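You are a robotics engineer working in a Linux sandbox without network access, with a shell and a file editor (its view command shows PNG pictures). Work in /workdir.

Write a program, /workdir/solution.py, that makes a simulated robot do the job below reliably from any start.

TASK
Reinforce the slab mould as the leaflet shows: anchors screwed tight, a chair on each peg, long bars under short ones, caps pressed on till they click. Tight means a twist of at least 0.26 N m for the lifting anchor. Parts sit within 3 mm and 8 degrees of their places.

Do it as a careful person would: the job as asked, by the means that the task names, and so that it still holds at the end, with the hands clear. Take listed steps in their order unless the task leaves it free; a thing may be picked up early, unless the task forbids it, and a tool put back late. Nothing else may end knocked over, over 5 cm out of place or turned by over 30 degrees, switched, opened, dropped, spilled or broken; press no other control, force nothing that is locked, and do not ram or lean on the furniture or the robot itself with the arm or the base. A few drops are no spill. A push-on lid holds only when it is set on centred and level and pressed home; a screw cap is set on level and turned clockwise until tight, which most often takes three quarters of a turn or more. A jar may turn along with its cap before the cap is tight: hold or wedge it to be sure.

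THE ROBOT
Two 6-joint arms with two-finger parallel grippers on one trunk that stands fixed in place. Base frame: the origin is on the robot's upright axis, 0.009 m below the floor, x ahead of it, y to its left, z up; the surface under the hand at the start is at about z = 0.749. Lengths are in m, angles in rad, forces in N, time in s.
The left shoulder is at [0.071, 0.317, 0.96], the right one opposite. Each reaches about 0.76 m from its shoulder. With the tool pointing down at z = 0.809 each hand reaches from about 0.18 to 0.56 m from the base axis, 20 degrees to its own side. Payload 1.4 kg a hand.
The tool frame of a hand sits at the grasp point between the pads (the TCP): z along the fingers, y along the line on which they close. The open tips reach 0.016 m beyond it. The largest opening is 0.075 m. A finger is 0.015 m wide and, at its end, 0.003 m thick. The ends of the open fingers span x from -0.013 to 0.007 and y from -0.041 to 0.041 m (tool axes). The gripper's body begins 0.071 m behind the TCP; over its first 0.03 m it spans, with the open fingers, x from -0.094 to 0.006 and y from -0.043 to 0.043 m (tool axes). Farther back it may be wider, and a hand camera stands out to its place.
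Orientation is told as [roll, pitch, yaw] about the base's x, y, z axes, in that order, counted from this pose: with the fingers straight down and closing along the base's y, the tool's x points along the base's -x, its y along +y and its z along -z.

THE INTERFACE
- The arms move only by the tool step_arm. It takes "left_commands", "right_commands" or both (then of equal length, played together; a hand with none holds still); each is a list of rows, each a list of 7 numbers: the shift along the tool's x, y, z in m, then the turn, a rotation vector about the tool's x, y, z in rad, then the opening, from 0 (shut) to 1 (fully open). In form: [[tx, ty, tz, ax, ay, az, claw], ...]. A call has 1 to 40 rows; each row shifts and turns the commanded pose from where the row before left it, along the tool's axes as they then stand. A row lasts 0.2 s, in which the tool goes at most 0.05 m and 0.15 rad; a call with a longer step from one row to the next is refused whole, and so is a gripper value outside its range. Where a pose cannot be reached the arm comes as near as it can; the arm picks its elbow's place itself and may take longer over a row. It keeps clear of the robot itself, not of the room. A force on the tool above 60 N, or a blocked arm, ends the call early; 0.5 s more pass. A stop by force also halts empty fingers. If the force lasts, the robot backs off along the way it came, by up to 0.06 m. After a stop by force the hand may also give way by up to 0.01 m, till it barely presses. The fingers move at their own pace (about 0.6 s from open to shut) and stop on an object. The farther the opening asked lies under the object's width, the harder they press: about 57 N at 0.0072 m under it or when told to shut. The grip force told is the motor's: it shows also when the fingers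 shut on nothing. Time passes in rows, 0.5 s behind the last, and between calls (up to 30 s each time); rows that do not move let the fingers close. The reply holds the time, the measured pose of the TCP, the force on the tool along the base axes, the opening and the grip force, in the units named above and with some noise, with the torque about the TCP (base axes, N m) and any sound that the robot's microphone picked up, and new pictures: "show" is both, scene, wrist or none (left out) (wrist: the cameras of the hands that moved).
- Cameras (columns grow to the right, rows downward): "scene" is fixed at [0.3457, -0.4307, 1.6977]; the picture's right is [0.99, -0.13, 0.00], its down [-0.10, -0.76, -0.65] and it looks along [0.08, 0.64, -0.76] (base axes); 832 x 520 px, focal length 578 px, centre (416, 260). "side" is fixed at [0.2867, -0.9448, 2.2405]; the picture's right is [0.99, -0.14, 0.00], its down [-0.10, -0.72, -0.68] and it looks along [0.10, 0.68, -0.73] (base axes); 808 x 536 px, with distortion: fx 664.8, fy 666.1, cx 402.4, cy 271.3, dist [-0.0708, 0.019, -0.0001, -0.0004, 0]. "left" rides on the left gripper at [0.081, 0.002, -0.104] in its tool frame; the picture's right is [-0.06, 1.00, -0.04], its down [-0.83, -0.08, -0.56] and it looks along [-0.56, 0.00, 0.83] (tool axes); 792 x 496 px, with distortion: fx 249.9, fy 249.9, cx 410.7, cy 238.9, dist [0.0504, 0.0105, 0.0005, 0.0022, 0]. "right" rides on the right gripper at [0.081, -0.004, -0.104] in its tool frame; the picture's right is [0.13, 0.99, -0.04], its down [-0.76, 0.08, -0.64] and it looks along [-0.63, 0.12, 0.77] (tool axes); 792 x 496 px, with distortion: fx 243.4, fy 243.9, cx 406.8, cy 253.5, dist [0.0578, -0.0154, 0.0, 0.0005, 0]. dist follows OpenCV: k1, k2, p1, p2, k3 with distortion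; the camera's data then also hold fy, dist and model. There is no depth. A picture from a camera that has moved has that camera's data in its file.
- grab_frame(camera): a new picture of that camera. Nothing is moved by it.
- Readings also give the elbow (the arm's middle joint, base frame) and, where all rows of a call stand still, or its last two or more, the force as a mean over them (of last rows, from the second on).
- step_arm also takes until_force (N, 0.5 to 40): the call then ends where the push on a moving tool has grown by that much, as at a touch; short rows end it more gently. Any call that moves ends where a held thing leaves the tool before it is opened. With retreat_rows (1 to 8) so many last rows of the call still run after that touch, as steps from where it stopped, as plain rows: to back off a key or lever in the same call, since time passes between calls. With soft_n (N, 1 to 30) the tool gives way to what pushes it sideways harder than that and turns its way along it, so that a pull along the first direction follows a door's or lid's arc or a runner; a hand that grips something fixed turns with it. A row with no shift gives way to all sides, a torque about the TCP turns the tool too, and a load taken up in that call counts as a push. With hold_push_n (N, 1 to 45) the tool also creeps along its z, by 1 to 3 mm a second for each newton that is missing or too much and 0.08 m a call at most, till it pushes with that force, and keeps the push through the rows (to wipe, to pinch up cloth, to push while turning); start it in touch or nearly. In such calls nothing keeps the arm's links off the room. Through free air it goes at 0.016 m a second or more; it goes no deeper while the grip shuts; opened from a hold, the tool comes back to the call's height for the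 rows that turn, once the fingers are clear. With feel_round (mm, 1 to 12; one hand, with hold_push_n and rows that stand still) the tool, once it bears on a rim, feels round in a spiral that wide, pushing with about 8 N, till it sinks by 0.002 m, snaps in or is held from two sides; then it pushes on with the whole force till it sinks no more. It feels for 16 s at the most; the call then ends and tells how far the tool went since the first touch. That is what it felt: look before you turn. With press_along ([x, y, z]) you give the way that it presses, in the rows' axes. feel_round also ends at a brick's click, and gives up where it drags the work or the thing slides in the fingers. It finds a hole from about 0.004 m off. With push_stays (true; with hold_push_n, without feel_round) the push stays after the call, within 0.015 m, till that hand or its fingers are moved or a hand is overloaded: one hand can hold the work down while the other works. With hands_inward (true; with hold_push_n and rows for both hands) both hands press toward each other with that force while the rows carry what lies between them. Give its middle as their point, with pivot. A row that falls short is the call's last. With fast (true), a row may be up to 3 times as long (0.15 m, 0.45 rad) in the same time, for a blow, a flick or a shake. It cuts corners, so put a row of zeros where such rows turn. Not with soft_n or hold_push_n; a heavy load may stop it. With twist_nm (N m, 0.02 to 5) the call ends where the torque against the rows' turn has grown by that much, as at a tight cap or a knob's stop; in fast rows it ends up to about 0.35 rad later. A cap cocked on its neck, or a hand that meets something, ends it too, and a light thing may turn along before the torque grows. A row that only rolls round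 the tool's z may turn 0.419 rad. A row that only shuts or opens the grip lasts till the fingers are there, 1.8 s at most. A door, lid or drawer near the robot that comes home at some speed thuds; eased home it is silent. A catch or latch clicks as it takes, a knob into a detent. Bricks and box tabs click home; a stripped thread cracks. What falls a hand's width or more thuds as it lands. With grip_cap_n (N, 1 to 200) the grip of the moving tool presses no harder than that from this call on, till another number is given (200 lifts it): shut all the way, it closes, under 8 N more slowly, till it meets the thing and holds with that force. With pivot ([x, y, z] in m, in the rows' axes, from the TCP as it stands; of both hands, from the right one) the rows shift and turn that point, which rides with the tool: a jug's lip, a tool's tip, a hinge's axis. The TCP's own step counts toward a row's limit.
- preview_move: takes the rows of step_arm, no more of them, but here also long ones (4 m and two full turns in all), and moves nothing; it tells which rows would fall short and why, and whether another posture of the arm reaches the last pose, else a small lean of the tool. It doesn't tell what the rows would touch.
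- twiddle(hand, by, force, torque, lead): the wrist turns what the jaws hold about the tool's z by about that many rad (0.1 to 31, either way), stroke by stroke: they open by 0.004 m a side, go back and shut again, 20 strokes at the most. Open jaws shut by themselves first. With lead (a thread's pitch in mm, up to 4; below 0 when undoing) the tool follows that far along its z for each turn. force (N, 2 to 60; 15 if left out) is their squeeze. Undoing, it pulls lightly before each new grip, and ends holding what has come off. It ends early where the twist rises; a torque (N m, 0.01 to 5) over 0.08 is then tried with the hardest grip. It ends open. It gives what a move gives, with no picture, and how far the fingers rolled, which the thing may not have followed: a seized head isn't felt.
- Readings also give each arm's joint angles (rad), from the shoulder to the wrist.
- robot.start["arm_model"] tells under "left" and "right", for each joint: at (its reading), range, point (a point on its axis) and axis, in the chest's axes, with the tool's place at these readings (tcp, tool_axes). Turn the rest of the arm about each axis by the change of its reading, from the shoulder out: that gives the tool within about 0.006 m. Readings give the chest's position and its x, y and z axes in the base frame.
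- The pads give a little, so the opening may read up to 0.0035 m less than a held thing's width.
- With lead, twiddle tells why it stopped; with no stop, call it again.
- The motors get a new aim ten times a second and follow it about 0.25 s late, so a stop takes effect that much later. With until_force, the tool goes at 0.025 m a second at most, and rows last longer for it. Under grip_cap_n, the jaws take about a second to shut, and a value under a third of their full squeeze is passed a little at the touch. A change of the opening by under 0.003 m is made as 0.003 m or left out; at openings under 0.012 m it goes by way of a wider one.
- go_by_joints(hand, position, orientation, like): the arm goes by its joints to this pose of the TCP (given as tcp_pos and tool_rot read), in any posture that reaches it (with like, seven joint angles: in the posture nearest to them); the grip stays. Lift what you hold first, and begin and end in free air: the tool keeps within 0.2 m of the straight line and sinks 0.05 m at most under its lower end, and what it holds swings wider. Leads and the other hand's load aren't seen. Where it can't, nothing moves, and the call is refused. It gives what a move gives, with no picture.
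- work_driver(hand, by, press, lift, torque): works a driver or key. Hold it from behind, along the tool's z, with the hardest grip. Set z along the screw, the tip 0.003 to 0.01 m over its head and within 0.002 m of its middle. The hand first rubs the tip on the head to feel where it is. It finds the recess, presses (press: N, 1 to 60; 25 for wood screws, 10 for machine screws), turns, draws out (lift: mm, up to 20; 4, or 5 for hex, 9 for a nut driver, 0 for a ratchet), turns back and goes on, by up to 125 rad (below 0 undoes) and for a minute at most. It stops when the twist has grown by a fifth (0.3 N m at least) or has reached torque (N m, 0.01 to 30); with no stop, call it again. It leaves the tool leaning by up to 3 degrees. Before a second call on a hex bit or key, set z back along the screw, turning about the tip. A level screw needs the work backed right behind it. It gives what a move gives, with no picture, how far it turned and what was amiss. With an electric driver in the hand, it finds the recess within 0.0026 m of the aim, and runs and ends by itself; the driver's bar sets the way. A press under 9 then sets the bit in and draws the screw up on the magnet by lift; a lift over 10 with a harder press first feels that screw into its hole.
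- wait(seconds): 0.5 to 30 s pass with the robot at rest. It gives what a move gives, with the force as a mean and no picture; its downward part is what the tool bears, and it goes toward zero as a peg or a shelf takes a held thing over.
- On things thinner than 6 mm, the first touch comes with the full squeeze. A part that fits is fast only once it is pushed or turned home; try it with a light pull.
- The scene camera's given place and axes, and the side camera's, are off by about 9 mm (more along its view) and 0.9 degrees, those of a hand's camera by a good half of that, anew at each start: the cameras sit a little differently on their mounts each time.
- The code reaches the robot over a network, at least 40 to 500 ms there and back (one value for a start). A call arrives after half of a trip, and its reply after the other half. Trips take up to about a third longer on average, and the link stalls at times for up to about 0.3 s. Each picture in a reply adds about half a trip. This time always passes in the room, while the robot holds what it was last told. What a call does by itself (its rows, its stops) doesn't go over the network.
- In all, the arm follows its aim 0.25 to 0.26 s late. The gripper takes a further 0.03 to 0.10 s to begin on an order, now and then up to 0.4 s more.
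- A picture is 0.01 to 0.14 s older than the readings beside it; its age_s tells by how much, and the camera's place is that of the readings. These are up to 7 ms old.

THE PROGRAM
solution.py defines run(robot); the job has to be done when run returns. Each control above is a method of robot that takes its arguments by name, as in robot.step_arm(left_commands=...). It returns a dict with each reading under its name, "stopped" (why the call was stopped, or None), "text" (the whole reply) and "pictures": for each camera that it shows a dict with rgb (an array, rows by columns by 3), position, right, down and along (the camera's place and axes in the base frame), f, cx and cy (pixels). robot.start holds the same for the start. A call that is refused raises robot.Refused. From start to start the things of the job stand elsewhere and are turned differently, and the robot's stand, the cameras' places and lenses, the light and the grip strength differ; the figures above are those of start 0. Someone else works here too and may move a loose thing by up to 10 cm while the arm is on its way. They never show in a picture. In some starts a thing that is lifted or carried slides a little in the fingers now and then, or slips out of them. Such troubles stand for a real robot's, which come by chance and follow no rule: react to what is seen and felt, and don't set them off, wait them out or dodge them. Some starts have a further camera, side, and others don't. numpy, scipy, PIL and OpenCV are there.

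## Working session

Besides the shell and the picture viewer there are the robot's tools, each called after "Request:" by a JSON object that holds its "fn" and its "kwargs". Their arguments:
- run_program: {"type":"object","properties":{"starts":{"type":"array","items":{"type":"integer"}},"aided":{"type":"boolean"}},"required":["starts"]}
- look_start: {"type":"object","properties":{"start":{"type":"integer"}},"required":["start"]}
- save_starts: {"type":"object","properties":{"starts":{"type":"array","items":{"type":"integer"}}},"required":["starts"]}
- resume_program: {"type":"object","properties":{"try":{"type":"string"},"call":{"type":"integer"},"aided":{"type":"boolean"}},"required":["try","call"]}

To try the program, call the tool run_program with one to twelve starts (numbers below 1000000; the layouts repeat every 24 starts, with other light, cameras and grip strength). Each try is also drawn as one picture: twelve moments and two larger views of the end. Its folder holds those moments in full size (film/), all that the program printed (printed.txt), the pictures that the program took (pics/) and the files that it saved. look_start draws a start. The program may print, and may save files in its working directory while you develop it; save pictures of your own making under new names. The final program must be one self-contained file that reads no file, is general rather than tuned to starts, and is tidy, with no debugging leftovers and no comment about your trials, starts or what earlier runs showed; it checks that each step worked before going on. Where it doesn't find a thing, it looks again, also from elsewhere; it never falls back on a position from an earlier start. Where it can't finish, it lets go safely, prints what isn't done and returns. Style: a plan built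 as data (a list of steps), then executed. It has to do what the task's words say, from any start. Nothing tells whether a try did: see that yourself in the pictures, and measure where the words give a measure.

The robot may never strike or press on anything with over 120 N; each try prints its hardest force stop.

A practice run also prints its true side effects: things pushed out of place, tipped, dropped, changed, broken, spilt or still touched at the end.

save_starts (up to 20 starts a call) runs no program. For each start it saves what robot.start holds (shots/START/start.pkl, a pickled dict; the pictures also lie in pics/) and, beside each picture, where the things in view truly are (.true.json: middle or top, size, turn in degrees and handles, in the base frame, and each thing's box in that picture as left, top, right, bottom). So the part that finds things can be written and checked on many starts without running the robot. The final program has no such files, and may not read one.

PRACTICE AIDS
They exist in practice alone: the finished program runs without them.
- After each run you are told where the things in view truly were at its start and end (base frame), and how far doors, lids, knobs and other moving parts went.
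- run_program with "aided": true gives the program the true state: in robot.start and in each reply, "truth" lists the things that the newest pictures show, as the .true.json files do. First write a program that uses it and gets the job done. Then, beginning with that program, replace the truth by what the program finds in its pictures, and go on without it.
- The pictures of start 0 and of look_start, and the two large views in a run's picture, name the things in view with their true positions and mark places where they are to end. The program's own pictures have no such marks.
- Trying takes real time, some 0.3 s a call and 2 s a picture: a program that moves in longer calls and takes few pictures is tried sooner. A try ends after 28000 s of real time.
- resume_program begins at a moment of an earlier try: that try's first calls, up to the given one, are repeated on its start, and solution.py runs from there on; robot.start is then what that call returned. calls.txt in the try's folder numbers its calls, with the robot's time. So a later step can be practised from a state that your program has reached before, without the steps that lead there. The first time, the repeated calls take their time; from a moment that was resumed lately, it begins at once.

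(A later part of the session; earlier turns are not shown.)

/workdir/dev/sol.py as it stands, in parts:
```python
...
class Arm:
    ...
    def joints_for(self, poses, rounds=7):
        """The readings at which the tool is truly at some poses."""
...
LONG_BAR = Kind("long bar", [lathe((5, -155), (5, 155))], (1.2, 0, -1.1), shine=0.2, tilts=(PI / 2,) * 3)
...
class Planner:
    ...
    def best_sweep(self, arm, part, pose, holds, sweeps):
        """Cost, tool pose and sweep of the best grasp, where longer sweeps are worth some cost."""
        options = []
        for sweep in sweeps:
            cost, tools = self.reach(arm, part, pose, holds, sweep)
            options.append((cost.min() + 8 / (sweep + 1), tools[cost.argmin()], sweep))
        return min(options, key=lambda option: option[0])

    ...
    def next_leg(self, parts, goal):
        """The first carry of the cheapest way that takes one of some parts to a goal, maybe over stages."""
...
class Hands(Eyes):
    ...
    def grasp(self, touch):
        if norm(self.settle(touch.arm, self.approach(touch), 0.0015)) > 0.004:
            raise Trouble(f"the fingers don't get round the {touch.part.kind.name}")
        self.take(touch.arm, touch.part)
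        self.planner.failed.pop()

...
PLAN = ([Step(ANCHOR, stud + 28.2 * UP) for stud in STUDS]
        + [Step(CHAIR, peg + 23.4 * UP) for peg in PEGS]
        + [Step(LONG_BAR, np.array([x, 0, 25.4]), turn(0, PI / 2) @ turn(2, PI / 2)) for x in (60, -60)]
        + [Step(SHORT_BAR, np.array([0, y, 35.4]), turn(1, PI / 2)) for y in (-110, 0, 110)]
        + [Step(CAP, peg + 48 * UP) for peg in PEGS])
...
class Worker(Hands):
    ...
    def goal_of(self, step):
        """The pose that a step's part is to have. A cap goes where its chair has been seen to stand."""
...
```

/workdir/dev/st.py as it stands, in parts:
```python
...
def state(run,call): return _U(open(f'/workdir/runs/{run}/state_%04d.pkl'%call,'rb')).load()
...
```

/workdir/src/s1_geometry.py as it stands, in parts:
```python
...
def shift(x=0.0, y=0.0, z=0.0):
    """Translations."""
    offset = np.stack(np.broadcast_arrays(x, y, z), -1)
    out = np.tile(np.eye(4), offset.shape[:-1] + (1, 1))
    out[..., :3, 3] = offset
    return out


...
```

```bash
cd /workdir; cat src/s8a_planning.py
```

```text
# ---------------------------------------------------------------------------- choosing grasps

HOVER = 0.055
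LEAST_MARGIN = 0.004
SHORTEST_STROKE = 8
WIDTHS = {ANCHOR: (26, 34.2), CHAIR: (29, 31.4), CAP: (39.3, 39.3), LONG_BAR: (10, 10), SHORT_BAR: (10, 10)}
SPANS = {ANCHOR: (-28, 28), CHAIR: (-20, 21), CAP: (-8, 6.5), LONG_BAR: (-50, 50), SHORT_BAR: (-50, 50)}
DRAG_GAPS = {ANCHOR: 0, CHAIR: 0.011, CAP: 0, LONG_BAR: 0, SHORT_BAR: 0}
LONGEST_DRAG = 0.09


def holds_of(part):
    """The ways to hold a part, as its poses in the tool's frame, with the cost of each.

    The pads close across the part's axis, which passes them at some depth beyond the TCP. The pitch
    is the angle by which the fingers lean away from that axis.
    """
    all_round = np.arange(-20, 21) * 0.12
    if part.kind in BARS:
        along, spin, pitch, depth = grid([-32, 0, 32], [0], PI / 2 + np.arange(-3, 8) * 0.13, [8, 12.5]).T
        cost = np.abs(along) / 100 + (depth - 8) / 10
    elif part.kind is CHAIR:
        along, spin, pitch, depth = grid([-2, 13], np.arange(6) * PI / 12, all_round, [8]).T
        cost = (along + 2) / 25 + 0.3 * np.abs(spin - PI / 4)
    elif part.kind is CAP:
        along, spin, pitch, depth = grid([-4, 0, 2.5, 4.5], [0], all_round, [8]).T
        cost = np.abs(along) / 20
    else:
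        along, spin, pitch, depth = grid([-6, 23], [0], all_round, [8]).T
        by_shank = np.where((pitch < -0.65) | (pitch > 1.25), 0, np.inf)
        cost = np.where(along < 0, by_shank, 1.0 * (np.abs(pitch) > 0.65))
    tools = shift(z=along * part.size) @ turn(2, spin) @ turn(1, PI - pitch) @ shift(z=-depth * MM)
    return inv(tools[cost < np.inf]), cost[cost < np.inf]


def raised(tools, height):
    """Tool poses lifted along the plane between the fingers."""
    closing = tools[..., :3, 1]
    return shift(*np.moveaxis(unit(UP - closing * closing[..., 2:]) * np.expand_dims(height, -1), -1, 0)) @ tools


def slant(tools):
    """The cost of tool poses that don't point straight down."""
    return np.where(tools[..., 2, 2] < -0.4, 1.2 * (1 + tools[..., 2, 2]) + 0.5 * np.abs(tools[..., 2, 1]), np.inf)


def strain(joints):
    """The cost of postures near a joint's limit or with a straight elbow, where the arm is least exact."""
    room = joint_room(joints)
    return np.where(room > 0.03, 4 * np.maximum(0.15 - room, 0) + 2 * np.maximum(0.8 - joints[..., 2], 0), np.inf)


@dataclass
class Touch:
    """How a hand is to be laid to a part, at what cost, and how far it is to drag the part if it can't lift it."""
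    arm: Arm
    part: Thing
    tool: np.ndarray
    cost: float
    opening: float = None
    drag: np.ndarray = field(default_factory=lambda: np.zeros(3))


@dataclass
class Leg:
    """One carry on a part's way: its grasp, where the part is put, and the cost of the whole way."""
    grasp: Touch
    target: np.ndarray
    cost: float


def cheapest(options):
    return min(options, key=lambda option: option.cost)


class Planner:
    """Chooses grasps, and places to put a part down for another grasp."""

    def __init__(self, arms, bench):
        self.arms, self.bench = arms, bench
        self.random = np.random.default_rng(1)
        self.failed = []

    @cached_property
    def limits(self):
        """The rectangle, square to the mould, round all that stood on the bench at first. There surely is a top."""
        bench = self.bench
        corners = [solid.corners for solid in bench.walls + bench.rack] + [part.middle for part in bench.parts]
        foot = bench.leaflet.corners[np.argsort(bench.leaflet.corners[:, 2])[:4]]
        return box(np.quantile(apply(inv(bench.ground), np.vstack([*corners, foot])), [0, 1], 0) + [-UP, UP], bench.ground)

    def balls(self, arm, part, margin=LEAST_MARGIN):
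        narrow, wide = np.array(WIDTHS[part.kind]) * part.size
        return hand_balls(arm, narrow + 2 * LEAST_MARGIN, wide + 2 * margin)

    def opening(self, arm, part, tool):
        """An opening that leaves the fingers about as much room outside as inside."""
        for margin in (0.014, 0.011, 0.008, 0.006, LEAST_MARGIN):
            if self.bench.clearance(raised(tool[None], 0.003), self.balls(arm, part, margin), part)[0] > 0.6 * margin:
                break
        return WIDTHS[part.kind][1] * part.size + 2 * margin

    def misgiving(self, tools):
        """The extra cost of tool poses like those at which a grasp has failed."""
        return sum(1.5 * (norm((tools - failed) * [1, 1, 1, 12], axis=(-2, -1)) < 0.6) for failed in self.failed)

    def costs(self, arm, tools, balls, but):
        """The cost of taking each of some tool poses from above."""
        cost = slant(tools)
        for height, weight, least in ((0, 1, 0.0015), (HOVER, 0.3, 0.004)):
            fair = cost < np.inf
            poses = raised(tools[fair], height)
            joints = arm.joints_for(poses, rounds=2)
            extra = weight * strain(joints)
            able = extra < np.inf
            room = np.minimum(self.bench.clearance(poses[able], balls, but, most=0.02), own_room(arm, joints[able], balls))
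            extra[able] += np.where(room > least, (0.0035 / np.maximum(room, least)) ** 2, np.inf)
            cost[fair] += extra
        return cost + self.misgiving(tools)

    def reach(self, arm, part, pose, holds, sweep=0):
        """For each hold, the cost and the tool pose of the best grasp of a part at a pose.

        With a sweep, the hand must be able to turn the part clockwise through so many of its twins.
        """
        tools = pose @ part.kind.twins @ inv(holds)[:, None]
        cost = self.costs(arm, tools, self.balls(arm, part), part)
        cost = np.max([np.roll(cost, step, 1) for step in range(sweep + 1)], 0)
        return cost.min(1), tools[np.arange(len(holds)), cost.argmin(1)]

    def best_sweep(self, arm, part, pose, holds, sweeps):
        """Cost, tool pose and sweep of the best grasp, where longer sweeps are worth some cost."""
        options = []
        for sweep in sweeps:
            cost, tools = self.reach(arm, part, pose, holds, sweep)
            options.append((cost.min() + 8 / (sweep + 1), tools[cost.argmin()], sweep))
        return min(options, key=lambda option: option[0])

    def stages(self, part, tilts, count):
        """Some roomy places on the bench top and the mould's floor where a part could rest."""
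        bench, tries = self.bench, 150 * count
        extents = np.array([[0.3, 0.55, 0], [*INNER * MM, 0]])[(self.random.random(tries) < 0.3).astype(int)]
        spots = bench.dropped(apply(bench.ground, self.random.uniform(-extents, extents)))
        rests = np.array([part.resting(np.zeros(3), 0, tilt).pose for tilt in tilts])
        poses = shift(*spots.T) @ turn(2, self.random.uniform(-PI, PI, tries)) @ self.random.choice(rests, tries)
        balls = part_balls(part, np.eye(4))
        points = apply(poses, balls[::3, :3])
        bumps = apply(bench.mould.pose, np.vstack([PEGS, STUDS]) * bench.size)[:, :2]
        poses = poses[(self.limits.distance(points).max(1) < -0.01) & (self.stretch(spots) < 0.54)
                      & (norm(points[:, :, None, :2] - bumps, axis=-1).min((1, 2)) > 0.018)]
        room = bench.clearance(shift(z=0.012) @ poses, balls, part, most=0.03)
        return poses[room > self.random.uniform(0.012, 0.026, len(poses))][:count]

    def perches(self, bar, count):
        """Some places where a bar would lie across the mould's walls, even if it rolled a little."""
        bench, tries = self.bench, 40 * count
        radius, _, half = bar.solid.half
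        spots = shift(*self.random.uniform(-INNER, INNER, (tries, 2)).T * bench.size, WALL_HEIGHT * bench.size + radius)
        poses = bench.mould.pose @ spots @ turn(2, self.random.uniform(0, PI, tries)) @ turn(1, PI / 2)
        under = apply(poses, grid([radius + MM], [-0.015, 0.015], np.outer([-half, half], np.arange(4, 15) / 16).ravel()))
        borne = np.min([wall.distance(under) for wall in bench.walls], 0) < 0
        return poses[borne.reshape(tries, 4, -1).any(2).all(1)][:count]

    def stretch(self, points):
        """How far some points are from the nearer shoulder."""
        return np.min([norm((points - arm.base[:3, 3])[..., :2], axis=-1) for arm in self.arms], 0)

    def next_leg(self, parts, goal):
        """The first carry of the cheapest way that takes one of some parts to a goal, maybe over stages."""
        part, carrier = parts[0], next((arm for arm in self.arms if arm.held), None)
        holds, own = holds_of(part)
        sweep = SHORTEST_STROKE * (part.kind is ANCHOR)

        def table(thing, pose, arms, holds):
            grasps = [self.reach(arm, thing, pose, holds, sweep * (pose is goal)) for arm in arms]
            cost, tools = map(np.array, zip(*grasps))
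            if pose is goal:
                cost = 2 * cost + np.where((sweep > 0) & (holds[:, 2, 2] > -0.8), np.inf, 0)
            return cost, tools

        starts = [] if carrier else [table(thing, thing.pose, self.arms, holds) for thing in parts]
        stand_in = part if len(parts) == 1 else replace(part)
        stops, costs, laden = [], [], []
        for count, tilts, enough in ((0, [0], 3.6), (20, [0], 5.2), (40, [0], 6.5), (60, part.kind.tilts[:2], 0)):
            stages = self.perches(part, count) if count and part.kind in BARS else self.stages(stand_in, tilts, count)
            for pose in stages if count else [goal]:
                stops.append(pose)
                costs.append(table(stand_in, pose, self.arms, holds)[0])
                laden += [table(part, pose, [carrier], carrier.hold[None])[0].item()] if carrier else []
            between = np.array([(row + costs + own).min((1, 2)) + 1 for row in costs])
            onward = np.r_[0, np.min(between + np.r_[0, between[0, 1:]], 1)[1:]]
            legs = [Leg(None, stop, 1 + cost + rest) for stop, cost, rest in zip(stops, laden, onward)]
            for thing, (cost, tools) in zip(parts, starts):
                total = 1 + cost + own + costs + onward[:, None, None]
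                stop, arm, hold = peak(-total)
                legs.append(Leg(Touch(self.arms[arm], thing, tools[arm, hold], cost[arm, hold]), stops[stop], total.min()))
            if cheapest(legs).cost < enough or starts and min(cost.min() for cost, _ in starts) == np.inf:
                break
        return cheapest(legs)

    def put_away(self, arm):
        """The leg to where a held part can be let go with the least fall, however it is held."""
        part = arm.held
        poses = self.stages(part, part.kind.tilts[0] + PI * np.linspace(-1, 1, 41) ** 3, 200)
        poses = np.vstack([poses, self.perches(part, 40)]) if part.kind in BARS else poses
        lifts = 0.014 * self.random.random(len(poses)) ** 3
        falls = lifts - (poses[:, 2, :3] @ np.vstack(part.kind.pieces).T).min(1) * part.size
        return cheapest(Leg(None, pose, self.reach(arm, part, pose, arm.hold[None])[0].item() + 150 * fall)
                        for pose, fall in zip(shift(z=lifts) @ poses, falls - falls.min()))

    def breed(self, touch, propose, bounds):
        """A touch with the best tool pose that can be bred from random choices within some bounds.

        Propose gives the tool poses of some choices, and their own costs. A touch that lacks room costs 9 or more.
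        """
        arm, part, drag = touch.arm, touch.part, touch.drag
        balls = hand_balls(arm, touch.opening, touch.opening)
        stations = [(0, 0), (HOVER, 0), (0.015, 0), (0.035, 0)] + [(0, 1), (0, 0.33), (0, 0.67), (HOVER, 1)] * any(drag)
        choices = self.random.uniform(-bounds, bounds, (15000, len(bounds)))
        for spread in np.outer(0.8 ** np.arange(12), np.minimum(bounds / 4, 0.17)):
            tools, cost = propose(*choices.T)
            hidden = self.bench.hides(part.middle, (raised(tools, HOVER) @ arm.mount)[:, :3, 3])
            cost, room = cost + slant(tools) + self.misgiving(tools) + 0.7 * hidden, np.ones(len(cost))
            for height, share in stations:
                fair = np.flatnonzero((cost < np.inf) & (room > -0.012))
                poses = shift(*share * drag) @ raised(tools[fair], height)
                joints = arm.joints_for(poses, rounds=2)
                cost[fair] += strain(joints) / len(stations)
                able = cost[fair] < np.inf
                clearance = self.bench.clearance(poses[able], balls, part if drag.any() else None, most=0.008)
                room[fair[able]] = np.min([room[fair[able]], clearance, own_room(arm, joints[able], balls)], 0)
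            cost += (0.003 / np.maximum(room, MM)) ** 2 + 3000 * np.maximum(MM - room, 0)
            best = choices[np.argsort(cost)[:np.clip((cost < np.inf).sum(), 1, 30)]]
            choices = np.vstack([best, self.random.normal(self.random.choice(best, 250), spread).clip(-bounds, bounds)])
        return replace(touch, tool=tools[cost.argmin()], cost=touch.cost + (cost.min() if cost.min() < 9 else np.inf))

    def awkward_grasps(self, part):
        """Grasps for a part that none of the usual holds fits. Their bite is how far its axis lies within the pads."""
        narrow, wide = np.array(WIDTHS[part.kind]) * part.size
        low, high = np.array(SPANS[part.kind]) * part.size
        line = np.linspace(low, high, 60)

        def propose(spin, pitch, lean, along, inset, aside):
            square = shift(inset, aside, along) @ turn(1, PI - pitch) @ shift(z=-0.008)
            x, _, z = np.moveaxis(apply(inv(square), np.outer(line, UP)) - FINGER[0, 2] * UP, -1, 0)
            within = np.min([FINGER[2, 0] - x, -z, 0.8 * (x + FINGER[2, 0]) - 0.6 * z], 0)
            bite = np.minimum(within, np.minimum(line - low, high - line)).max(1)
            return (part.pose @ turn(2, spin) @ shift(z=along) @ turn(0, lean) @ shift(z=-along) @ square,
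                    np.where(bite > MM, (0.003 / np.maximum(bite, MM)) ** 2 + 3 * np.abs(lean), np.inf))

        bounds = np.array([4, 3, 0.4, high + 0.008, 0.012, 0.004])
        return [self.breed(Touch(arm, part, None, 0, opening), propose, bounds)
                for arm in self.arms for opening in (narrow + 0.008, wide + 0.011)]

    def ways_out(self, part):
        """For each direction in which a part can slide, the best shift that way and its cost."""
        bench, balls, (holds, own) = self.bench, part_balls(part, np.eye(4)), holds_of(part)
        lengths = np.arange(1, 21) * 0.015
        for way in ring(1, 0, np.arange(16) * PI / 8) @ bench.ground[:3, :3].T:
            poses = shift(*np.outer(way, np.r_[0, lengths])) @ part.pose
            room = bench.clearance(shift(z=0.003) @ poses, balls, part)
            free = np.cumprod((room[1:] > min(room[0], 0.003) - MM) & (self.limits.distance(poses[1:, :3, 3]) < MM))
            options = []
            for k in filter(free.item, (0, 1, 3, 5, 8, 11, 15, 19)):
                spot = poses[k + 1, :3, 3]
                cramped = max(0.07 - min(solid.distance(spot + 0.04 * UP) for solid in bench.tall), 0)
                far = max(self.stretch(spot) - 0.58, 0)
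                grasp = min((self.reach(arm, part, poses[k + 1], holds)[0] + own).min() for arm in self.arms)
                options.append((min(grasp, 6) + 20 * (cramped + far) + 9 * lengths[k], lengths[k]))
                if grasp < 1.5:
                    break
            if options:
                yield way * min(options)[1], min(options)[0]

    def drags(self, part, way, cost):
        """Ways to drag a part toward a better place by its top: with both fingertips, or with one of an open hand."""
        top = part.top
        spread = np.eye(3)[:2] * 0.013 if abs(part.axis[2]) > 0.5 else np.outer([0.025, 0], part.axis)

        def propose(azimuth, tilt, yaw, *place):
            turns = turn(2, azimuth) @ turn(1, PI - tilt) @ turn(2, azimuth - yaw)
            corners = apply(turns, np.vstack(both_fingers(FINGER_AS_SEEN[0][:4], opening)[fingers]))
            weights = np.exp(-corners[..., 2:] / MM)
            spots = top + np.transpose(place) @ spread - (corners * weights).sum(1) / weights.sum(1)
            return shift(*spots.T) @ turns, 2 * np.hypot(*place) ** 2

        for opening, fingers in ((DRAG_GAPS[part.kind], slice(2)), (0.052, slice(1)), (0.052, slice(1, 2))):
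            for length, arm in itertools.product((LONGEST_DRAG, 0.025), self.arms):
                touch = Touch(arm, part, None, cost + 1.5 * (length < LONGEST_DRAG) + 3 * (fingers != slice(2)),
                              opening, way * min(1, length / norm(way)))
                yield touch, propose, np.array([2, 1.15, 4, 1, 1])

    def last_resort(self, part):
        """The best way to get at a part that lies badly: an awkward grasp, or else a drag."""
        best = cheapest(self.awkward_grasps(part))
        for way, cost in sorted(self.ways_out(part), key=lambda way: way[1])[:4] if best.cost > 2.7 else []:
            for touch, propose, bounds in self.drags(part, way, cost - 1):
                if touch.cost + 1 < best.cost:
                    best = cheapest([best, self.breed(touch, propose, bounds)])
        return best
```

```bash
cd /workdir; cat src/s6_finding.py
```

```text
# ---------------------------------------------------------------------------- finding things

LEAFLET_HALF = np.array([0.155, 0.215, 0.004])


def mosaic(sights, cells, feature, normal=UP):
    """Mean of a colour feature at some cells, favouring views from near and square on, and its weight."""
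    total, weight = 0.0, 1e-9
    for view, mask in sights:
        pixels, towards = view.project(cells), view.eye - cells
        share = sample(mask, pixels, False) * (0.3 * (towards @ normal) / (towards ** 2).sum(-1)) ** 2
        total, weight = total + feature(view.colour(pixels)) * share, weight + share
    return total / weight, weight


def plane_cells(pose, half, pitch):
    """Cells in a rectangle about the origin of a pose; rows run along its x."""
    xs, ys = (np.arange(-round(h / pitch), round(h / pitch) + 1) * pitch for h in half)
    return apply(pose, grid(xs, ys, [0.0])).reshape(len(xs), len(ys), 3)


def peak(image):
    return np.unravel_index(np.argmax(image), image.shape)


def find_mould(views, height):
    """The mould, found by its yellow floor and fitted by its walls, pegs and studs."""
    sights, pitch = [(view, view.clear) for view in views], 0.005
    cells = plane_cells(shift(0.5, 0, height + 0.04), (0.5, 0.9), pitch)
    yellow, weight = mosaic(sights, cells, lambda colour: tint(colour, 1, 2))
    yellow = np.where(weight > 0.05, np.maximum(yellow, np.median(yellow[weight > 1])), 0).astype(np.float32)
    yaws, scores = np.arange(-PI / 2, PI / 2, 0.04), []
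    for yaw in yaws:
        inside = np.abs(plane_cells(turn(2, -yaw), (0.22, 0.22), pitch)[..., :2]) < INNER * MM
        scores.append(cv2.filter2D(yellow, -1, inside.all(-1) / inside.all(-1).sum()))
    best = peak(np.array(scores))
    guess = Thing(MOULD, shift(*cells[best[1:]][:2], height + FLOOR_HEIGHT * MM) @ turn(2, yaws[best[0]]), MM)
    return guess.fitted(sights, [0.03, 0.03, 0.02, 0, 0, 0.2, 0.05], np.eye(3), (30, 25, 20, 15, 10, 8, 6, 4, 3, 2, 2))


def find_leaflet(views, points, ground):
    """The board that leans behind the mould, found by its print and its brightness."""
    x, y, z = apply(inv(ground), points).T
    raised = points[(x > 0.17) & (x < 0.6) & (np.abs(y) < 0.4) & (z > 0.02) & (z < 0.3)]
    plane = fit_plane(raised, 0.003, lambda normals: np.abs(np.abs(normals[:, 2]) - 0.5) < 0.25)
    if plane is None:
        raise Trouble("the leaflet's board was not found")
    centre, normal, _ = plane
    face = shift(*centre) @ turn(2, heading(-normal)) @ turn(1, -np.arccos(normal[2]))
    face = face @ shift(LEAFLET_HALF[0] - (centre[2] - ground[2, 3]) / face[2, 0])
    cells = plane_cells(face, (0.1, 0.45), 0.005)
    bright, _ = mosaic([(view, view.clear) for view in views], cells, lambda colour: colour[..., 0], normal)
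    window = np.ones(round(2 * LEAFLET_HALF[1] / 0.005) | 1)
    middle = cells[len(cells) // 2, np.argmax(np.convolve(np.quantile(bright, 0.7, axis=0), window, "same"))]
    return Solid(frame(middle - normal * LEAFLET_HALF[2], face[:3, :3]), LEAFLET_HALF)


def find_rack(sights, ground, size):
    """The two rails and the spine of the bars' rack, which stands in line with the mould."""
    cells = plane_cells(ground @ shift(0, 330 * size, 18 * size), (84 * size, 136 * size), 2 * size)
    colour, _ = mosaic(sights, cells, lambda colour: np.moveaxis(colour, -1, 0))
    off_rail = np.abs(np.abs(np.arange(-84, 85, 2)) - 65)
    step = np.abs(colour[:, off_rail < 7].mean(1) - colour[:, np.abs(off_rail - 15) < 4].mean(1)).sum(0)
    middle = 330 + 2 * (np.argmax(np.convolve(np.minimum(step, np.median(step)), np.ones(97), "valid")) - 20)
    return [box((grid(xs, [-half, half], [0, top]) + [0, middle, 0]) * size, ground)
            for xs, half, top in (([-75, -55], 102, 25), ([55, 75], 102, 25), ([-55, 55], 18, 7))]


class Bench:
    """What is known of the bench and of the things on it."""

    def __init__(self, views, points):
        self.mould = find_mould(views, np.median(points[np.abs(points[:, 2] - 0.75) < 0.05, 2]) - 0.005)
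        if self.mould.match < 0.3:
            raise Trouble("the mould was not found")
        self.size = self.mould.size
        self.ground = self.mould.pose @ shift(z=-FLOOR_HEIGHT * self.size)
        self.height = self.ground[2, 3]
        self.leaflet = find_leaflet(views, points, self.ground)
        self.stand = np.vstack([self.leaflet.corners, self.leaflet.corners * [1, 1, 0] + UP * self.height
                                - 0.15 * self.leaflet.pose[:3, 2] * [1, 1, 0]])
        self.walls = [box(wall * [1, 1, 1 + FLOOR_HEIGHT / WALL_HEIGHT] * self.size, self.ground) for wall in WALLS]
        self.bumps = [box(piece * self.size, self.mould.pose) for piece in MOULD.pieces[len(WALLS):]]
        self.tall = self.walls + [self.leaflet, box(TRUNK)]
        self.parts, self.fixed = [], []
        sights = [(view, self.unhidden(view)) for view in views]
        self.rack = find_rack(sights, self.ground, self.size)
        tints, weight = mosaic(sights, plane_cells(self.ground, (0.2, 0.55), 0.01),
                               lambda colour: np.array([tint(colour, 0, 1), tint(colour, 0, 2)]))
        self.tints = np.median(tints[:, weight > np.median(weight)], 1)

    @property
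    def loose(self):
        return [part for part in self.parts if part not in self.fixed]

    def solids(self, but=None):
        return [solid for part in self.parts if part is not but for solid in part.solids]

    def clearance(self, poses, balls, but=None, most=0.04):
        """How far some balls stay from everything, at each of several poses.

        Height over the bench top or the mould's floor counts threefold, since fingertips have to go near them.
        """
        points = apply(poses, balls[:, :3])
        height = ((points - self.dropped(points))[..., 2] - balls[:, 3]).min(1)
        solids = self.tall + self.rack + self.bumps + self.solids(but)
        return np.minimum(3 * height, room_among(solids, points, balls[:, 3], most))

    def hides(self, points, eyes):
        return np.any([solid.hides(points, eyes) for solid in self.tall], 0)

    def worth(self, lens, cameras, points):
        """How well a camera like that of the view lens sees each point from each of several poses."""
        eyes = cameras[:, None, :3, 3]
        seen = sample(1 - grow(lens.hand, 25), lens.project(points, cameras), False) * ~self.hides(points, eyes)
        towards = eyes - points
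        return seen * np.clip(unit(towards)[..., 2], 0, 0.85) * 0.2 / np.maximum(norm(towards, axis=-1), 0.17)

    def unhidden(self, view, thing=None, but=None):
        """Mask of a view without the known parts and whatever else hides a thing, or the bench top."""
        solids = self.solids(but)
        if thing is None:
            pieces = [self.stand] + [solid.corners for solid in solids + self.walls]
        else:
            corners = thing.solid.corners
            level = corners[:, 2].min()
            solids += [solid for solid in self.walls + [self.leaflet] if solid.hides(corners, view.eye).any()]
            pieces = [np.maximum(solid.corners, [-np.inf, -np.inf, level]) for solid in solids
                      if solid.corners[:, 2].max() > level + 0.002]
        return view.clear & (1 - grow(view.cover(pieces), 2))

    def sights(self, views, thing, count, but=None):
        """The views that show a thing best and from different sides, each with its mask."""
        points, ranked = apply(thing.pose, grid([0], [0], np.linspace(-1, 1, 9)) * thing.solid.half), []
        for view in views:
            seen = sample(view.clear, view.project(points), False) * ~self.hides(points, view.eye)
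            towards = view.eye - thing.middle
            ranked.append((seen.mean() * np.sqrt(abs(towards[2])) / norm(towards) ** 1.5, unit(towards), view))
        chosen = []
        for worth, side, view in sorted(ranked, key=lambda entry: -entry[0]):
            if worth > 0.6 and len(chosen) < count and all(norm(side - other) > 0.25 for other, _ in chosen):
                chosen.append((side, view))
        return [(view, self.unhidden(view, thing, but)) for _, view in chosen]

    def likeness(self, kind, colour):
        """How much a colour is that of a kind of part and not of the bench: red for caps, else grey."""
        if kind is CAP:
            return np.clip((tint(colour, 0, 1) - self.tints[0] - 0.05) / 0.15, 0, 1)
        return np.clip(1.3 * (0.8 - tint(colour, 0, 2) / self.tints[1]), 0, 1)

    def dropped(self, points):
        """Points let down onto the mould's floor or the bench top."""
        inside = (np.abs(apply(inv(self.ground), points)[..., :2]) < OUTER * self.size).all(-1)
        return points * [1, 1, 0] + UP * (self.height + inside[..., None] * FLOOR_HEIGHT * self.size)


def spots(image, cells, length, radius):
    """Places and directions in which a mosaic shows a stroke of some half length and radius, best first."""
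    pitch = norm(cells[1, 0] - cells[0, 0])
    yaws, scores = np.arange(0, PI, 0.004 / (length + 0.001)), []
    for yaw in yaws:
        x, y, _ = np.moveaxis(plane_cells(turn(2, -yaw), [length + 3 * radius] * 2, pitch), -1, 0)
        away = np.hypot(np.maximum(np.abs(x) - length, 0), y) / radius
        inside, around = away < 1, (away > 1.8) & (away < 2.8)
        scores.append(cv2.filter2D(image, -1, inside / inside.sum() - around / around.sum()))
    score, best = np.max(scores, 0), np.argmax(scores, 0)
    while score.max() > 0.12:
        spot, yaw = cells[peak(score)], yaws[best[peak(score)]] + heading(cells[1, 0] - cells[0, 0])
        yield score.max(), spot, yaw
        local = np.abs(apply(inv(shift(*spot) @ turn(2, yaw)), cells))
        score[np.hypot(np.maximum(local[..., 0] - length, 0), local[..., 1]) < 2 * radius] = 0


def freedom(thing, slide, swing):
    """Spread and axes for fitting a resting part. A bar may also lie higher, lower or aslant."""
    loose = thing.kind in BARS
    axes = turn(2, heading(thing.axis))[:3, :3]
    return np.array([slide, slide, slide / 2 * loose, 0, swing / 10 * loose, swing, 0]), axes


def ends_agree(bench, sights, bar):
    """Whether a bar shows just short of both of its ends, and not just beyond them."""
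    along = np.multiply.outer([1, -1], bar.kind.half[2] + np.multiply.outer([-1, 1], np.arange(8, 36, 2)))
    cells = apply(bar.pose, np.multiply.outer(along * bar.size, UP))
    likeness, weight = mosaic(sights, cells, lambda colour: bench.likeness(bar.kind, colour))
    inside, beyond = np.median(np.where(weight > 0.05, likeness, [[1], [0]]), -1).T
    return (inside - beyond).min() > 0.2


def recognise(bench, views, kind, tilt, spot, yaw):
    """The part of some kind and tilt that best fits what the views show at a spot."""
    if kind in BARS:
        starts = grid([0], [0, 8, 16], [0])
    elif tilt % PI == 0:
        starts = grid([0], [0], np.arange(3 if kind is CHAIR else 1) * PI / 6)
    elif kind is ANCHOR:
        starts = grid([-8, 0, 8], [0], [0, PI])
    else:
        starts = grid([0], [0], np.arange(10) * PI / 5)
    guesses = [Thing(kind, np.eye(4), bench.size).resting(spot + apply(turn(2, yaw), [x, 0, z]) * MM, yaw + angle, tilt)
               for x, z, angle in starts]
    sights = bench.sights(views, guesses[0], 6)
    best = max((guess.fitted(sights[:3], *freedom(guess, 0.01, 0.3), (9, 6, 4, 3)) for guess in guesses),
               key=lambda guess: guess.match)
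    best = best.fitted(sights, *freedom(best, 0.005, 0.15), (5, 3, 2, 2))
    lowest = np.vstack(best.pieces)
    best.move(shift(z=max((bench.dropped(lowest) - lowest)[:, 2].max(), 0) * (kind in BARS)) @ best.pose)
    return replace(best, match=0.0) if kind in BARS and sights and not ends_agree(bench, sights, best) else best


def find_parts(bench, views, wanted):
    """Add parts of the wanted kinds to the bench. Returns the kinds still missing, and doubtful finds.

    Small parts are sought at each of their tilts; bars low down, at the height of the chairs and on the walls.
    """
    wanted, doubtful = list(wanted), []
    plane = plane_cells(bench.mould.pose @ shift(0.08), (0.35, 0.6), 0.003)
    levels = [bench.dropped(plane), plane + 18 * bench.size * UP, plane + 52 * bench.size * UP]
    for attempt, kind in itertools.product(range(3), (CAP, LONG_BAR, SHORT_BAR, CHAIR, ANCHOR)):
        if kind not in wanted or attempt >= len(kind.tilts):
            continue
        cells = levels[attempt if kind in BARS else 0]
        image, weight = mosaic([(view, bench.unhidden(view)) for view in views], cells + 0.014 * UP,
                               lambda colour: bench.likeness(kind, colour))
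        radius = np.clip(kind.half[0], 6, 14)
        length = max(kind.half[2] - radius, 0) * abs(np.sin(kind.tilts[attempt]))
        found = spots(np.float32(image * np.minimum(weight / 0.1, 1)), cells, length * bench.size, radius * bench.size)
        found = [(score, recognise(bench, views, kind, kind.tilts[attempt], spot, yaw))
                 for score, spot, yaw in itertools.islice(found, min(len(wanted), 2 * wanted.count(kind)) + 6)]
        for score, part in sorted(found, key=lambda find: -find[0] / 2 - find[1].match):
            if part.match < 0.5 or part.match + score < 1.0 or part.seen < 120:
                doubtful.append(part)
            elif kind in wanted and all(other.solid.distance(part.middle) > 3 * MM for other in bench.parts):
                bench.parts.append(part)
                wanted.remove(kind)
    return wanted, sorted(doubtful, key=lambda part: -part.match)
```

```bash
cd /workdir; for r in 316 320; do echo == $r; grep -n "STEP" runs/036_start$r/notes.txt | tail -1; awk '/STEP/{buf=""} {buf=buf"\n"$0} END{print buf}' runs/036_start$r/notes.txt | grep -vE "register" | cut -c1-150 | head -50; done
```

```text
== 316
601:683 STEP 12 short bar at 0, 110 mm cpu 136.31

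683 STEP 12 short bar at 0, 110 mm cpu 136.31
683 LEG left 4.84 False [0.711 0.119 0.77] [0.53 0.02 0.841]
686 sight short bar 0.90 409 [-3.9 1.1 -0.2 0.0 0.0 -0.3]
687 servo 0.00 [2.2 1.0 3.5 -2.2 4.4 8.1] [-5.2 1.7 2.4]
688 servo 0.00 [-0.2 0.9 0.6 0.1 4.2 4.9] [1.0 -0.1 1.8]
689 servo 0.00 [-1.4 0.8 -1.0 -1.1 -2.3 -0.0] [3.8 -0.7 0.0]
689 sight short bar 0.88 760 [0.092 0.197 0.107 -0 -0 -0.714]
690 servo 0.00 [-0.9 0.4 -1.9 -0.9 -1.2 0.7] [-10.0 3.1 1.0]
691 servo 0.00 [0.3 0.2 1.0 -1.3 -3.0 0.7] [-5.4 1.5 1.3]
692 servo 0.00 [0.3 0.3 0.0 1.5 0.8 -0.9] [-2.3 0.0 1.2]
693 servo 0.00 [0.1 0.4 2.0 -0.3 -6.8 -0.8] [3.3 -0.4 0.8]
694 take 9.13
695 hold 9.50 0.86 642 [0.1 0.0 0.1 -1.6 2.3 -1.2]
697 hold 9.70 0.31 469 [-2.8 -0.2 3.7 4.4 -3.3 3.4]
698 servo 0.00 [0.6 0.1 -6.2 6.6 16.2 -1.5] [5.0 -3.5 -2.3]
699 servo 0.00 [1.5 -0.8 5.8 -15.6 -10.8 -2.6] [1.3 -0.2 -0.2]
700 servo 0.00 [-0.7 1.1 -2.8 2.6 6.2 1.1] [-1.3 1.7 -0.9]
700 hold 9.70 0.20 645 [0.2 -0.0 0.2 0.4 4.5 0.3]
701 servo 1 [-0.7 1.7 0.4 5.4 4.2 -0.0] [0.9 -2.6 2.4]
704 LEG right 2.12 True [0.53 0.02 0.841] [0.595 -0.061 0.807]
707 sight short bar 0.86 300 [-1.1 1.3 -0.4 -0.0 -0.0 -1.9]
708 servo 0.00 [2.6 -1.9 0.6 -4.7 -0.7 0.7] [0.4 0 -0.5]
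709 servo 0.00 [-0.3 -0.9 -3.9 -3.1 8.7 -5.2] [9.9 4.6 0.7]
710 servo 0.00 [-0.01 -0.981 -0.515 -0.807 1.4 -0.996] [5.9 2.4 0.5]
710 sight short bar 0.75 388 [0.4 1.4 -0.1 0.0 -0.0 2.3]
711 servo 0.00 [-3.3 0.2 -3.4 -0.1 4.1 2.3] [-6.4 -4.1 -0.8]
712 servo 0.00 [-0.5 0.6 4.6 6.0 -5.9 1.3] [-5.9 -4.0 -1.3]
713 servo 0.00 [-0.4 0.6 4.4 4.6 -4.3 1.1] [-0.3 -1.3 0.9]
714 servo 0.00 [-0.892 0.18 0.487 1.3 0.306 0.952] [-5.1 -3.1 -0.6]
715 take 8.94
716 hold 9.50 0.84 162 [0.8 0.3 2.3 1.7 -55.3 4.1]
718 hold 9.50 0.82 163 [0.0 -0.1 0.1 0.3 -3.3 0.7]
718 TROUBLE the right hand can't reach its pose
718 LEG right 2.43 True None [0.595 -0.061 0.807]
720 hold 9.50 0.77 163 [0.0 -0.0 0.1 0.1 -3.7 0.2]
720 TROUBLE the right hand can't reach its pose
720 LEG right 2.57 True None [0.595 -0.061 0.807]
722 hold 9.50 0.80 164 [0.0 -0.1 0.0 -0.9 5.2 -2.6]
722 TROUBLE the right hand can't reach its pose
722 LEG right 2.45 True None [0.595 -0.061 0.807]
724 hold 9.50 0.81 164 [0.0 0.0 0.0 -0.2 2.4 -0.4]
724 TROUBLE the right hand can't reach its pose
724 LEG right 2.34 True None [0.595 -0.061 0.807]
726 hold 9.50 0.81 164 [0.0 -0.0 0.0 0.1 1.8 0.2]
726 TROUBLE the right hand can't reach its pose
726 LEG right 2.33 True None [0.595 -0.061 0.807]
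728 hold 9.50 0.81 164 [0.004 0.071 0.012 -0.38 0.26 -1.1]
728 TROUBLE the right hand can't reach its pose
728 LEG right 2.36 True None [0.595 -0.061 0.807]
== 320
367:427 STEP 8 long bar at 60, 0 mm cpu 120.30

427 STEP 8 long bar at 60, 0 mm cpu 120.30
427 LEG left 3.38 True [0.452 0.248 0.76] [0.505 -0.003 0.786]
430 sight long bar 0.90 341 [-1.2 -0.269 -0.023 0 0 0.655]
431 servo 0.00 [-0.0 1.1 0.4 -5.2 2.7 1.9] [2.0 0.3 2.3]
432 servo 0.00 [-0.1 1.0 1.6 -0.1 -1.4 1.5] [1.7 0.7 1.7]
433 servo 0.00 [-0.02 -0.038 -0.825 0.079 0.312 -0.476] [1.5 0.9 1.4]
434 servo 0.00 [1.0 -0.3 0.4 -0.4 -1.6 1.4] [2.1 -0.2 0.9]
435 servo 0.00 [0.5 -0.3 -0.3 -0.6 -2.7 1.4] [1.6 -0.2 1.9]
436 take 9.34
437 hold 9.40 0.96 173 [0.0 0.0 0.1 -0.0 -3.3 -0.1]
439 hold 9.40 0.84 168 [0.0 -0.0 0.1 -0.1 -2.8 -1.1]
439 TROUBLE the left hand can't reach its pose
439 LEG left 2.67 True None [0.505 -0.003 0.786]
441 hold 9.40 0.83 169 [0.006 -0.001 0.043 -0.079 -0.356 -0.618]
441 TROUBLE the left hand can't reach its pose
441 LEG left 2.67 True None [0.505 -0.003 0.786]
443 hold 9.40 0.85 173 [-0.001 0.005 0.026 -0.019 -0.994 -0.133]
443 TROUBLE the left hand can't reach its pose
443 LEG left 2.65 True None [0.505 -0.003 0.786]
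445 hold 9.40 0.86 169 [0.006 -0.008 0.048 -0.028 -0.254 -0.216]
445 TROUBLE the left hand can't reach its pose
445 LEG left 2.70 True None [0.505 -0.003 0.786]
447 hold 9.40 0.86 171 [0.003 -0.009 0.04 0.006 -0.576 0.058]
447 TROUBLE the left hand can't reach its pose
447 LEG left 2.70 True None [0.505 -0.003 0.786]
449 hold 9.40 0.83 172 [-0.0 -0.0 0.0 -0.1 -2.1 -0.5]
449 TROUBLE the left hand can't reach its pose
449 LEG left 2.74 True None [0.505 -0.003 0.786]
451 hold 9.40 0.83 171 [0.0 -0.0 0.0 0.0 2.2 0.2]
451 TROUBLE the left hand can't reach its pose
451 LEG left 2.72 True None [0.505 -0.003 0.786]
453 hold 9.40 0.82 172 [0.008 -0.018 0.066 0.027 -1.2 0.239]
453 TROUBLE the left hand can't reach its pose
453 LEG left 2.68 True None [0.505 -0.003 0.786]
455 hold 9.40 0.80 162 [-0.002 0.011 0.014 -0.029 -0.438 -0.231]
455 TROUBLE the left hand can't reach its pose
455 LEG left 2.74 True None [0.505 -0.003 0.786]
457 hold 9.40 0.82 172 [0.006 -0.001 0.038 -0.015 0.643 -0.135]
457 TROUBLE the left hand can't reach its pose
457 LEG left 2.71 True None [0.505 -0.003 0.786]
459 hold 9.40 0.85 169 [-0 0.006 0.008 -0.028 0.323 -0.232]
459 TROUBLE the left hand can't reach its pose
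459 LEG left 2.69 True None [0.505 -0.003 0.786]
461 hold 9.40 0.85 167 [-0.005 -0.006 0.011 -0.035 -0.982 -0.262]
461 TROUBLE the left hand can't reach its pose
461 LEG left 2.75 True None [0.505 -0.003 0.786]
463 hold 9.40 0.86 166 [-0.003 -0 -0.016 -0.021 0.234 -0.177]
463 TROUBLE the left hand can't reach its pose
463 LEG left 2.72 True None [0.505 -0.003 0.786]
```

```bash
cd /workdir; sed -n '375,384p' runs/036_start320/notes.txt | cut -c1-170; grep -nE "^(718|720) " runs/036_start316/notes.txt | cut -c1-170; cat dev/st.py; ls runs/036_start320 | head -30; cat dev/lg.py
```

```text
435 servo 0.00 [0.5 -0.3 -0.3 -0.6 -2.7 1.4] [1.6 -0.2 1.9]
436 take 9.34
437 hold 9.40 0.96 173 [0.0 0.0 0.1 -0.0 -3.3 -0.1]
439 register 0.80 1165 [-0.491 0.159 -0.26 -1.1 -0.481 -0.505]
439 hold 9.40 0.84 168 [0.0 -0.0 0.1 -0.1 -2.8 -1.1]
439 TROUBLE the left hand can't reach its pose
439 LEG left 2.67 True None [0.505 -0.003 0.786]
441 register 0.78 1198 [0.2 1.5 -1.6 -1.0 2.6 1.2]
441 hold 9.40 0.83 169 [0.006 -0.001 0.043 -0.079 -0.356 -0.618]
441 TROUBLE the left hand can't reach its pose
636:718 register 0.85 705 [-0.5 0.3 -0.7 0.5 1.2 1.7]
637:718 hold 9.50 0.82 163 [0.0 -0.1 0.1 0.3 -3.3 0.7]
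638:718 TROUBLE the right hand can't reach its pose
639:718 LEG right 2.43 True None [0.595 -0.061 0.807]
640:720 register 0.86 709 [-0.4 -0.1 -0.7 1.6 0.6 1.6]
641:720 hold 9.50 0.77 163 [0.0 -0.0 0.1 0.1 -3.7 0.2]
642:720 TROUBLE the right hand can't reach its pose
643:720 LEG right 2.57 True None [0.595 -0.061 0.807]
from rp import *
class _U(pickle.Unpickler):
    def persistent_load(s,i): return None if i=='_spy' else getattr(sol,i)
def states(run): return sorted(int(f[-8:-4]) for f in glob.glob(f'/workdir/runs/{run}/state_*.pkl'))
def state(run,call): return _U(open(f'/workdir/runs/{run}/state_%04d.pkl'%call,'rb')).load()
def views_of(run,a=0,b=9999):
    """(call, worker at step start, worker at step end, view)"""
    S=states(run); w=nx=None
    for i,(n,k,r) in enumerate(log(run)):
        if i>b: return
        if w and isinstance(r,dict):
            w.rig.read(r)
            for arm in w.rig.arms:
                if i>=a and arm.name in r['pictures']: arm.drift=np.eye(4); yield i,w,nx,View(arm,dec(r)['pictures'][arm.name])
        if i in S and (S[-1]==i or S[S.index(i)+1]>=a): w=state(run,i); nx=state(run,S[S.index(i)+1]) if i!=S[-1] else None
calls.txt
film
film.png
log.pkl
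notes.txt
pics
printed.txt
solution.py
state_0053.pkl
state_0163.pkl
state_0286.pkl
state_0311.pkl
state_0336.pkl
state_0356.pkl
state_0376.pkl
state_0401.pkl
state_0427.pkl
tiles
from rp import *
run=sorted(glob.glob('/workdir/runs/'+(sys.argv[1] if sys.argv[1]!='-' else '')+'*'))[-1].split('/')[-1]; a,b=int(sys.argv[2]),int(sys.argv[3]); off=int(sys.argv[4]) if len(sys.argv)>4 else 0
np.set_printoptions(precision=3)
for i,(n,k,r) in enumerate(log(run)):
    i+=off
    if a<=i<=b and isinstance(r,dict):
        h='left' if 'left_commands' in k or k.get('hand')=='left' else 'right'; rows=k.get(h+'_commands',[[0]*7])
        print(i,n[:4],h[0],len(rows),'cl%.1f'%(rows[-1][6]*75),'t%.1f'%r['t'],np.array(r[h+'_tcp_pos'])*1e3,np.array(r[h+'_tool_rot']),'F',r[h+'_wrist_force'],'gap',r[h+'_finger_gap'],r[h+'_grasp_force'],np.array(r[h+'_joint angles'])[[0,1,3,4,5,6]].round(2))
```

```bash
cd /workdir/dev; cat rp.py; cat > t50.py <<'E'
from st import *
run='036_start320'
w=state(run,427); arm=w.rig.arms[0]
step=PLAN[8]; goal=w.goal_of(step)
leg=w.planner.next_leg([p for p in w.bench.loose if p.kind is LONG_BAR],goal)
part=leg.grasp.part; hold=inv(leg.grasp.tool)@part.pose
cost,tool,_=w.planner.best_sweep(arm,part,goal,hold[None],[0])
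print(cost,tool.round(3))
for h in (0,0.01,0.02,0.033,0.042,0.048,0.055):
    print(h,[arm.joints_for(shift(z=h)@tool,rounds=r).round(3) for r in (2,7)])
E
python3 t50.py; python3 lg.py 036_start320 437 441
```

```text
import sys,pickle,time,os,glob
import sol
from sol import *
np.set_printoptions(precision=4,suppress=True,linewidth=170)
def log(run):
    f=open(f'/workdir/runs/{run}/log.pkl','rb')
    while 1:
        try: n,k,r=pickle.load(f)
        except Exception: return
        yield n,k,r
def dec(r): return dict(r,pictures={c:dict(v,rgb=cv2.imdecode(v['rgb'],1)) for c,v in r['pictures'].items()})
class End(BaseException): pass
class Replay:
    class Refused(Exception): pass
    def __init__(s,run): s.it=log(run); s.start=dec(next(s.it)[2]); s.n=0
    def __getattr__(s,name):
        def call(**k):
            try: n,k0,r=next(s.it)
            except StopIteration: raise End()
            s.n+=1; assert n==name,(s.n,n,name)
            if isinstance(r,str): raise s.Refused(r)
            return dec(r)
        return call
def save(im,name='a'): cv2.imwrite(f'/workdir/v/{name}.png',np.clip(im,0,255).astype(np.uint8)[...,::-1] if im.ndim==3 else np.clip(im,0,255).astype(np.uint8))
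def mont(T,cols):
    T=[np.dstack([t]*3) if t.ndim==2 else t for t in T]; H=max(t.shape[0] for t in T);W=max(t.shape[1] for t in T); M=np.zeros((H*((len(T)+cols-1)//cols),W*cols,3),np.float32)
    for i,t in enumerate(T): M[i//cols*H:i//cols*H+t.shape[0],i%cols*W:i%cols*W+t.shape[1]]=t
    return M
def tile(view,things,S=300,mask=None,gamma=.7,pad=1.25):
    pts=np.vstack([view.outline(t.pieces,view.clear if mask is None else mask)[0] for t in things]); 
    uv=view.project(np.vstack(things[0].pieces)); uv=np.clip(uv,0,[792,496]); c=(uv.max(0)+uv.min(0))/2; k=S/((uv.max(0)-uv.min(0)).max()*pad+6)
    im=cv2.warpAffine(view.rgb,np.array([[k,0,S/2-k*c[0]],[0,k,S/2-k*c[1]]]),(S,S),flags=cv2.INTER_CUBIC); im=(255*(im/255.)**gamma).astype(np.uint8)
    for u in view.project(pts): cv2.circle(im,tuple(np.round(((u-c)*k+S/2)*16).astype(int).tolist()),8 if k>2 else 1,(0,255,255),-1,8,4)
    return im
def photo(sights,cells,normal=UP,power=2):
    tot=0;w=1e-9
    for v,m in sights:
        px=v.project(cells); t=v.eye-cells; s=sample(m,px,False)*(0.3*np.maximum(t@normal,0)/(t**2).sum(-1))**power; tot=tot+v.colour(px)*s[...,None]; w=w+s
    return tot/w[...,None]
def ruled(im,n):
    im=im.copy(); h,w=im.shape[:2]; im[h//2%n::n,::4]=255,0,0; im[::4,w//2%n::n]=255,0,0; im[h//2]=im[:,w//2]=0,0,255; return im
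def cal(n): return pickle.load(open(f'/workdir/cal/{n}.pkl','rb'))
def bench_of(n): return cal(n)[:4]
ALL=[CAP]*6+[CHAIR]*6+[ANCHOR]*2+[LONG_BAR]*2+[SHORT_BAR]*3
def scene(n,light=True):
    rig,b,views,truth,parts=cal('l'*light+str(n)); K={k.name:k for k in ALL}; b.mould=replace(b.mould,kind=MOULD); b.tall=b.walls+[b.leaflet,box(TRUNK)]
    b.parts=[Thing(K[k],p,b.size) for k,p in parts]
    return rig,b,views,truth
def goals(b):
    P=lambda p,z:b.mould.pose@shift(*(np.array(p)+[0,0,z])*b.size)
    return [(ANCHOR,P(s,28.2)) for s in STUDS]+[(CHAIR,P(s,23.4)) for s in PEGS]+[(LONG_BAR,P([x,0,0],25.4)@turn(2,PI/2)@turn(1,PI/2)) for x in (60,-60)]+[(SHORT_BAR,P([0,y,0],35.4)@turn(1,PI/2)) for y in (-110,0,110)]+[(CAP,P(s,51.4)) for s in PEGS]
8.746970857553684 [[ 0.056  0.98   0.189  0.502]
 [ 0.99  -0.03  -0.136 -0.034]
 [-0.127  0.195 -0.973  0.794]
 [ 0.     0.     0.     1.   ]]
0 [array([-0.731,  1.184,  0.705,  0.918,  0.038,  0.855]), array([-0.731,  1.184,  0.705,  0.919,  0.038,  0.854])]
0.01 [array([-0.729,  1.183,  0.666,  0.957,  0.038,  0.856]), array([-0.729,  1.183,  0.666,  0.957,  0.037,  0.856])]
0.02 [array([-0.727,  1.188,  0.616,  1.002,  0.037,  0.858]), array([-0.727,  1.188,  0.616,  1.002,  0.037,  0.858])]
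0.033 [array([-0.723,  1.214,  0.512,  1.079,  0.037,  0.861]), array([-0.723,  1.214,  0.512,  1.079,  0.037,  0.861])]
0.042 [array([-0.708,    nan,    nan,    nan,  0.035,  0.873]), array([-0.708,    nan,    nan,    nan,  0.035,  0.873])]
0.048 [array([-0.708,    nan,    nan,    nan,  0.035,  0.873]), array([-0.708,    nan,    nan,    nan,  0.035,  0.873])]
0.055 [array([-0.708,    nan,    nan,    nan,  0.035,  0.873]), array([-0.708,    nan,    nan,    nan,  0.035,  0.873])]
437 step l 7 cl0.0 t1064.5 [486.8 243.5 818.8] [ 0.002 -0.23   0.   ] F [1.5, -0.6, -2.8] gap 0.0094 50.4 [0.13 0.69 1.54 0.69 1.6  0.13]
438 go_b l 1 cl0.0 t1065.4 [486.  243.9 818.6] [ 0.003 -0.227  0.   ] F [-0.1, -0.2, -3.3] gap 0.0094 50.2 [0.13 0.69 1.54 0.69 1.6  0.13]
439 step l 23 cl0.0 t1070.6 [495.5 -49.2 858.4] [ 0.269 -0.195 -1.597] F [0.9, -0.8, -0.3] gap 0.0094 49.4 [ 0.74  1.1   0.65  1.06  1.6  -0.83]
440 go_b l 1 cl0.0 t1071.8 [494.5 -46.8 854.9] [ 0.262 -0.19  -1.595] F [-6.4, 6.1, -2.6] gap 0.0094 50.3 [ 0.74  1.1   0.66  1.06  1.6  -0.83]
441 step l 7 cl0.0 t1073.8 [496.6 -47.  848.6] [ 0.249 -0.18  -1.599] F [-6.3, 4.8, -3.2] gap 0.0094 50.5 [ 0.74  1.15  0.59  1.1   1.6  -0.84]
```

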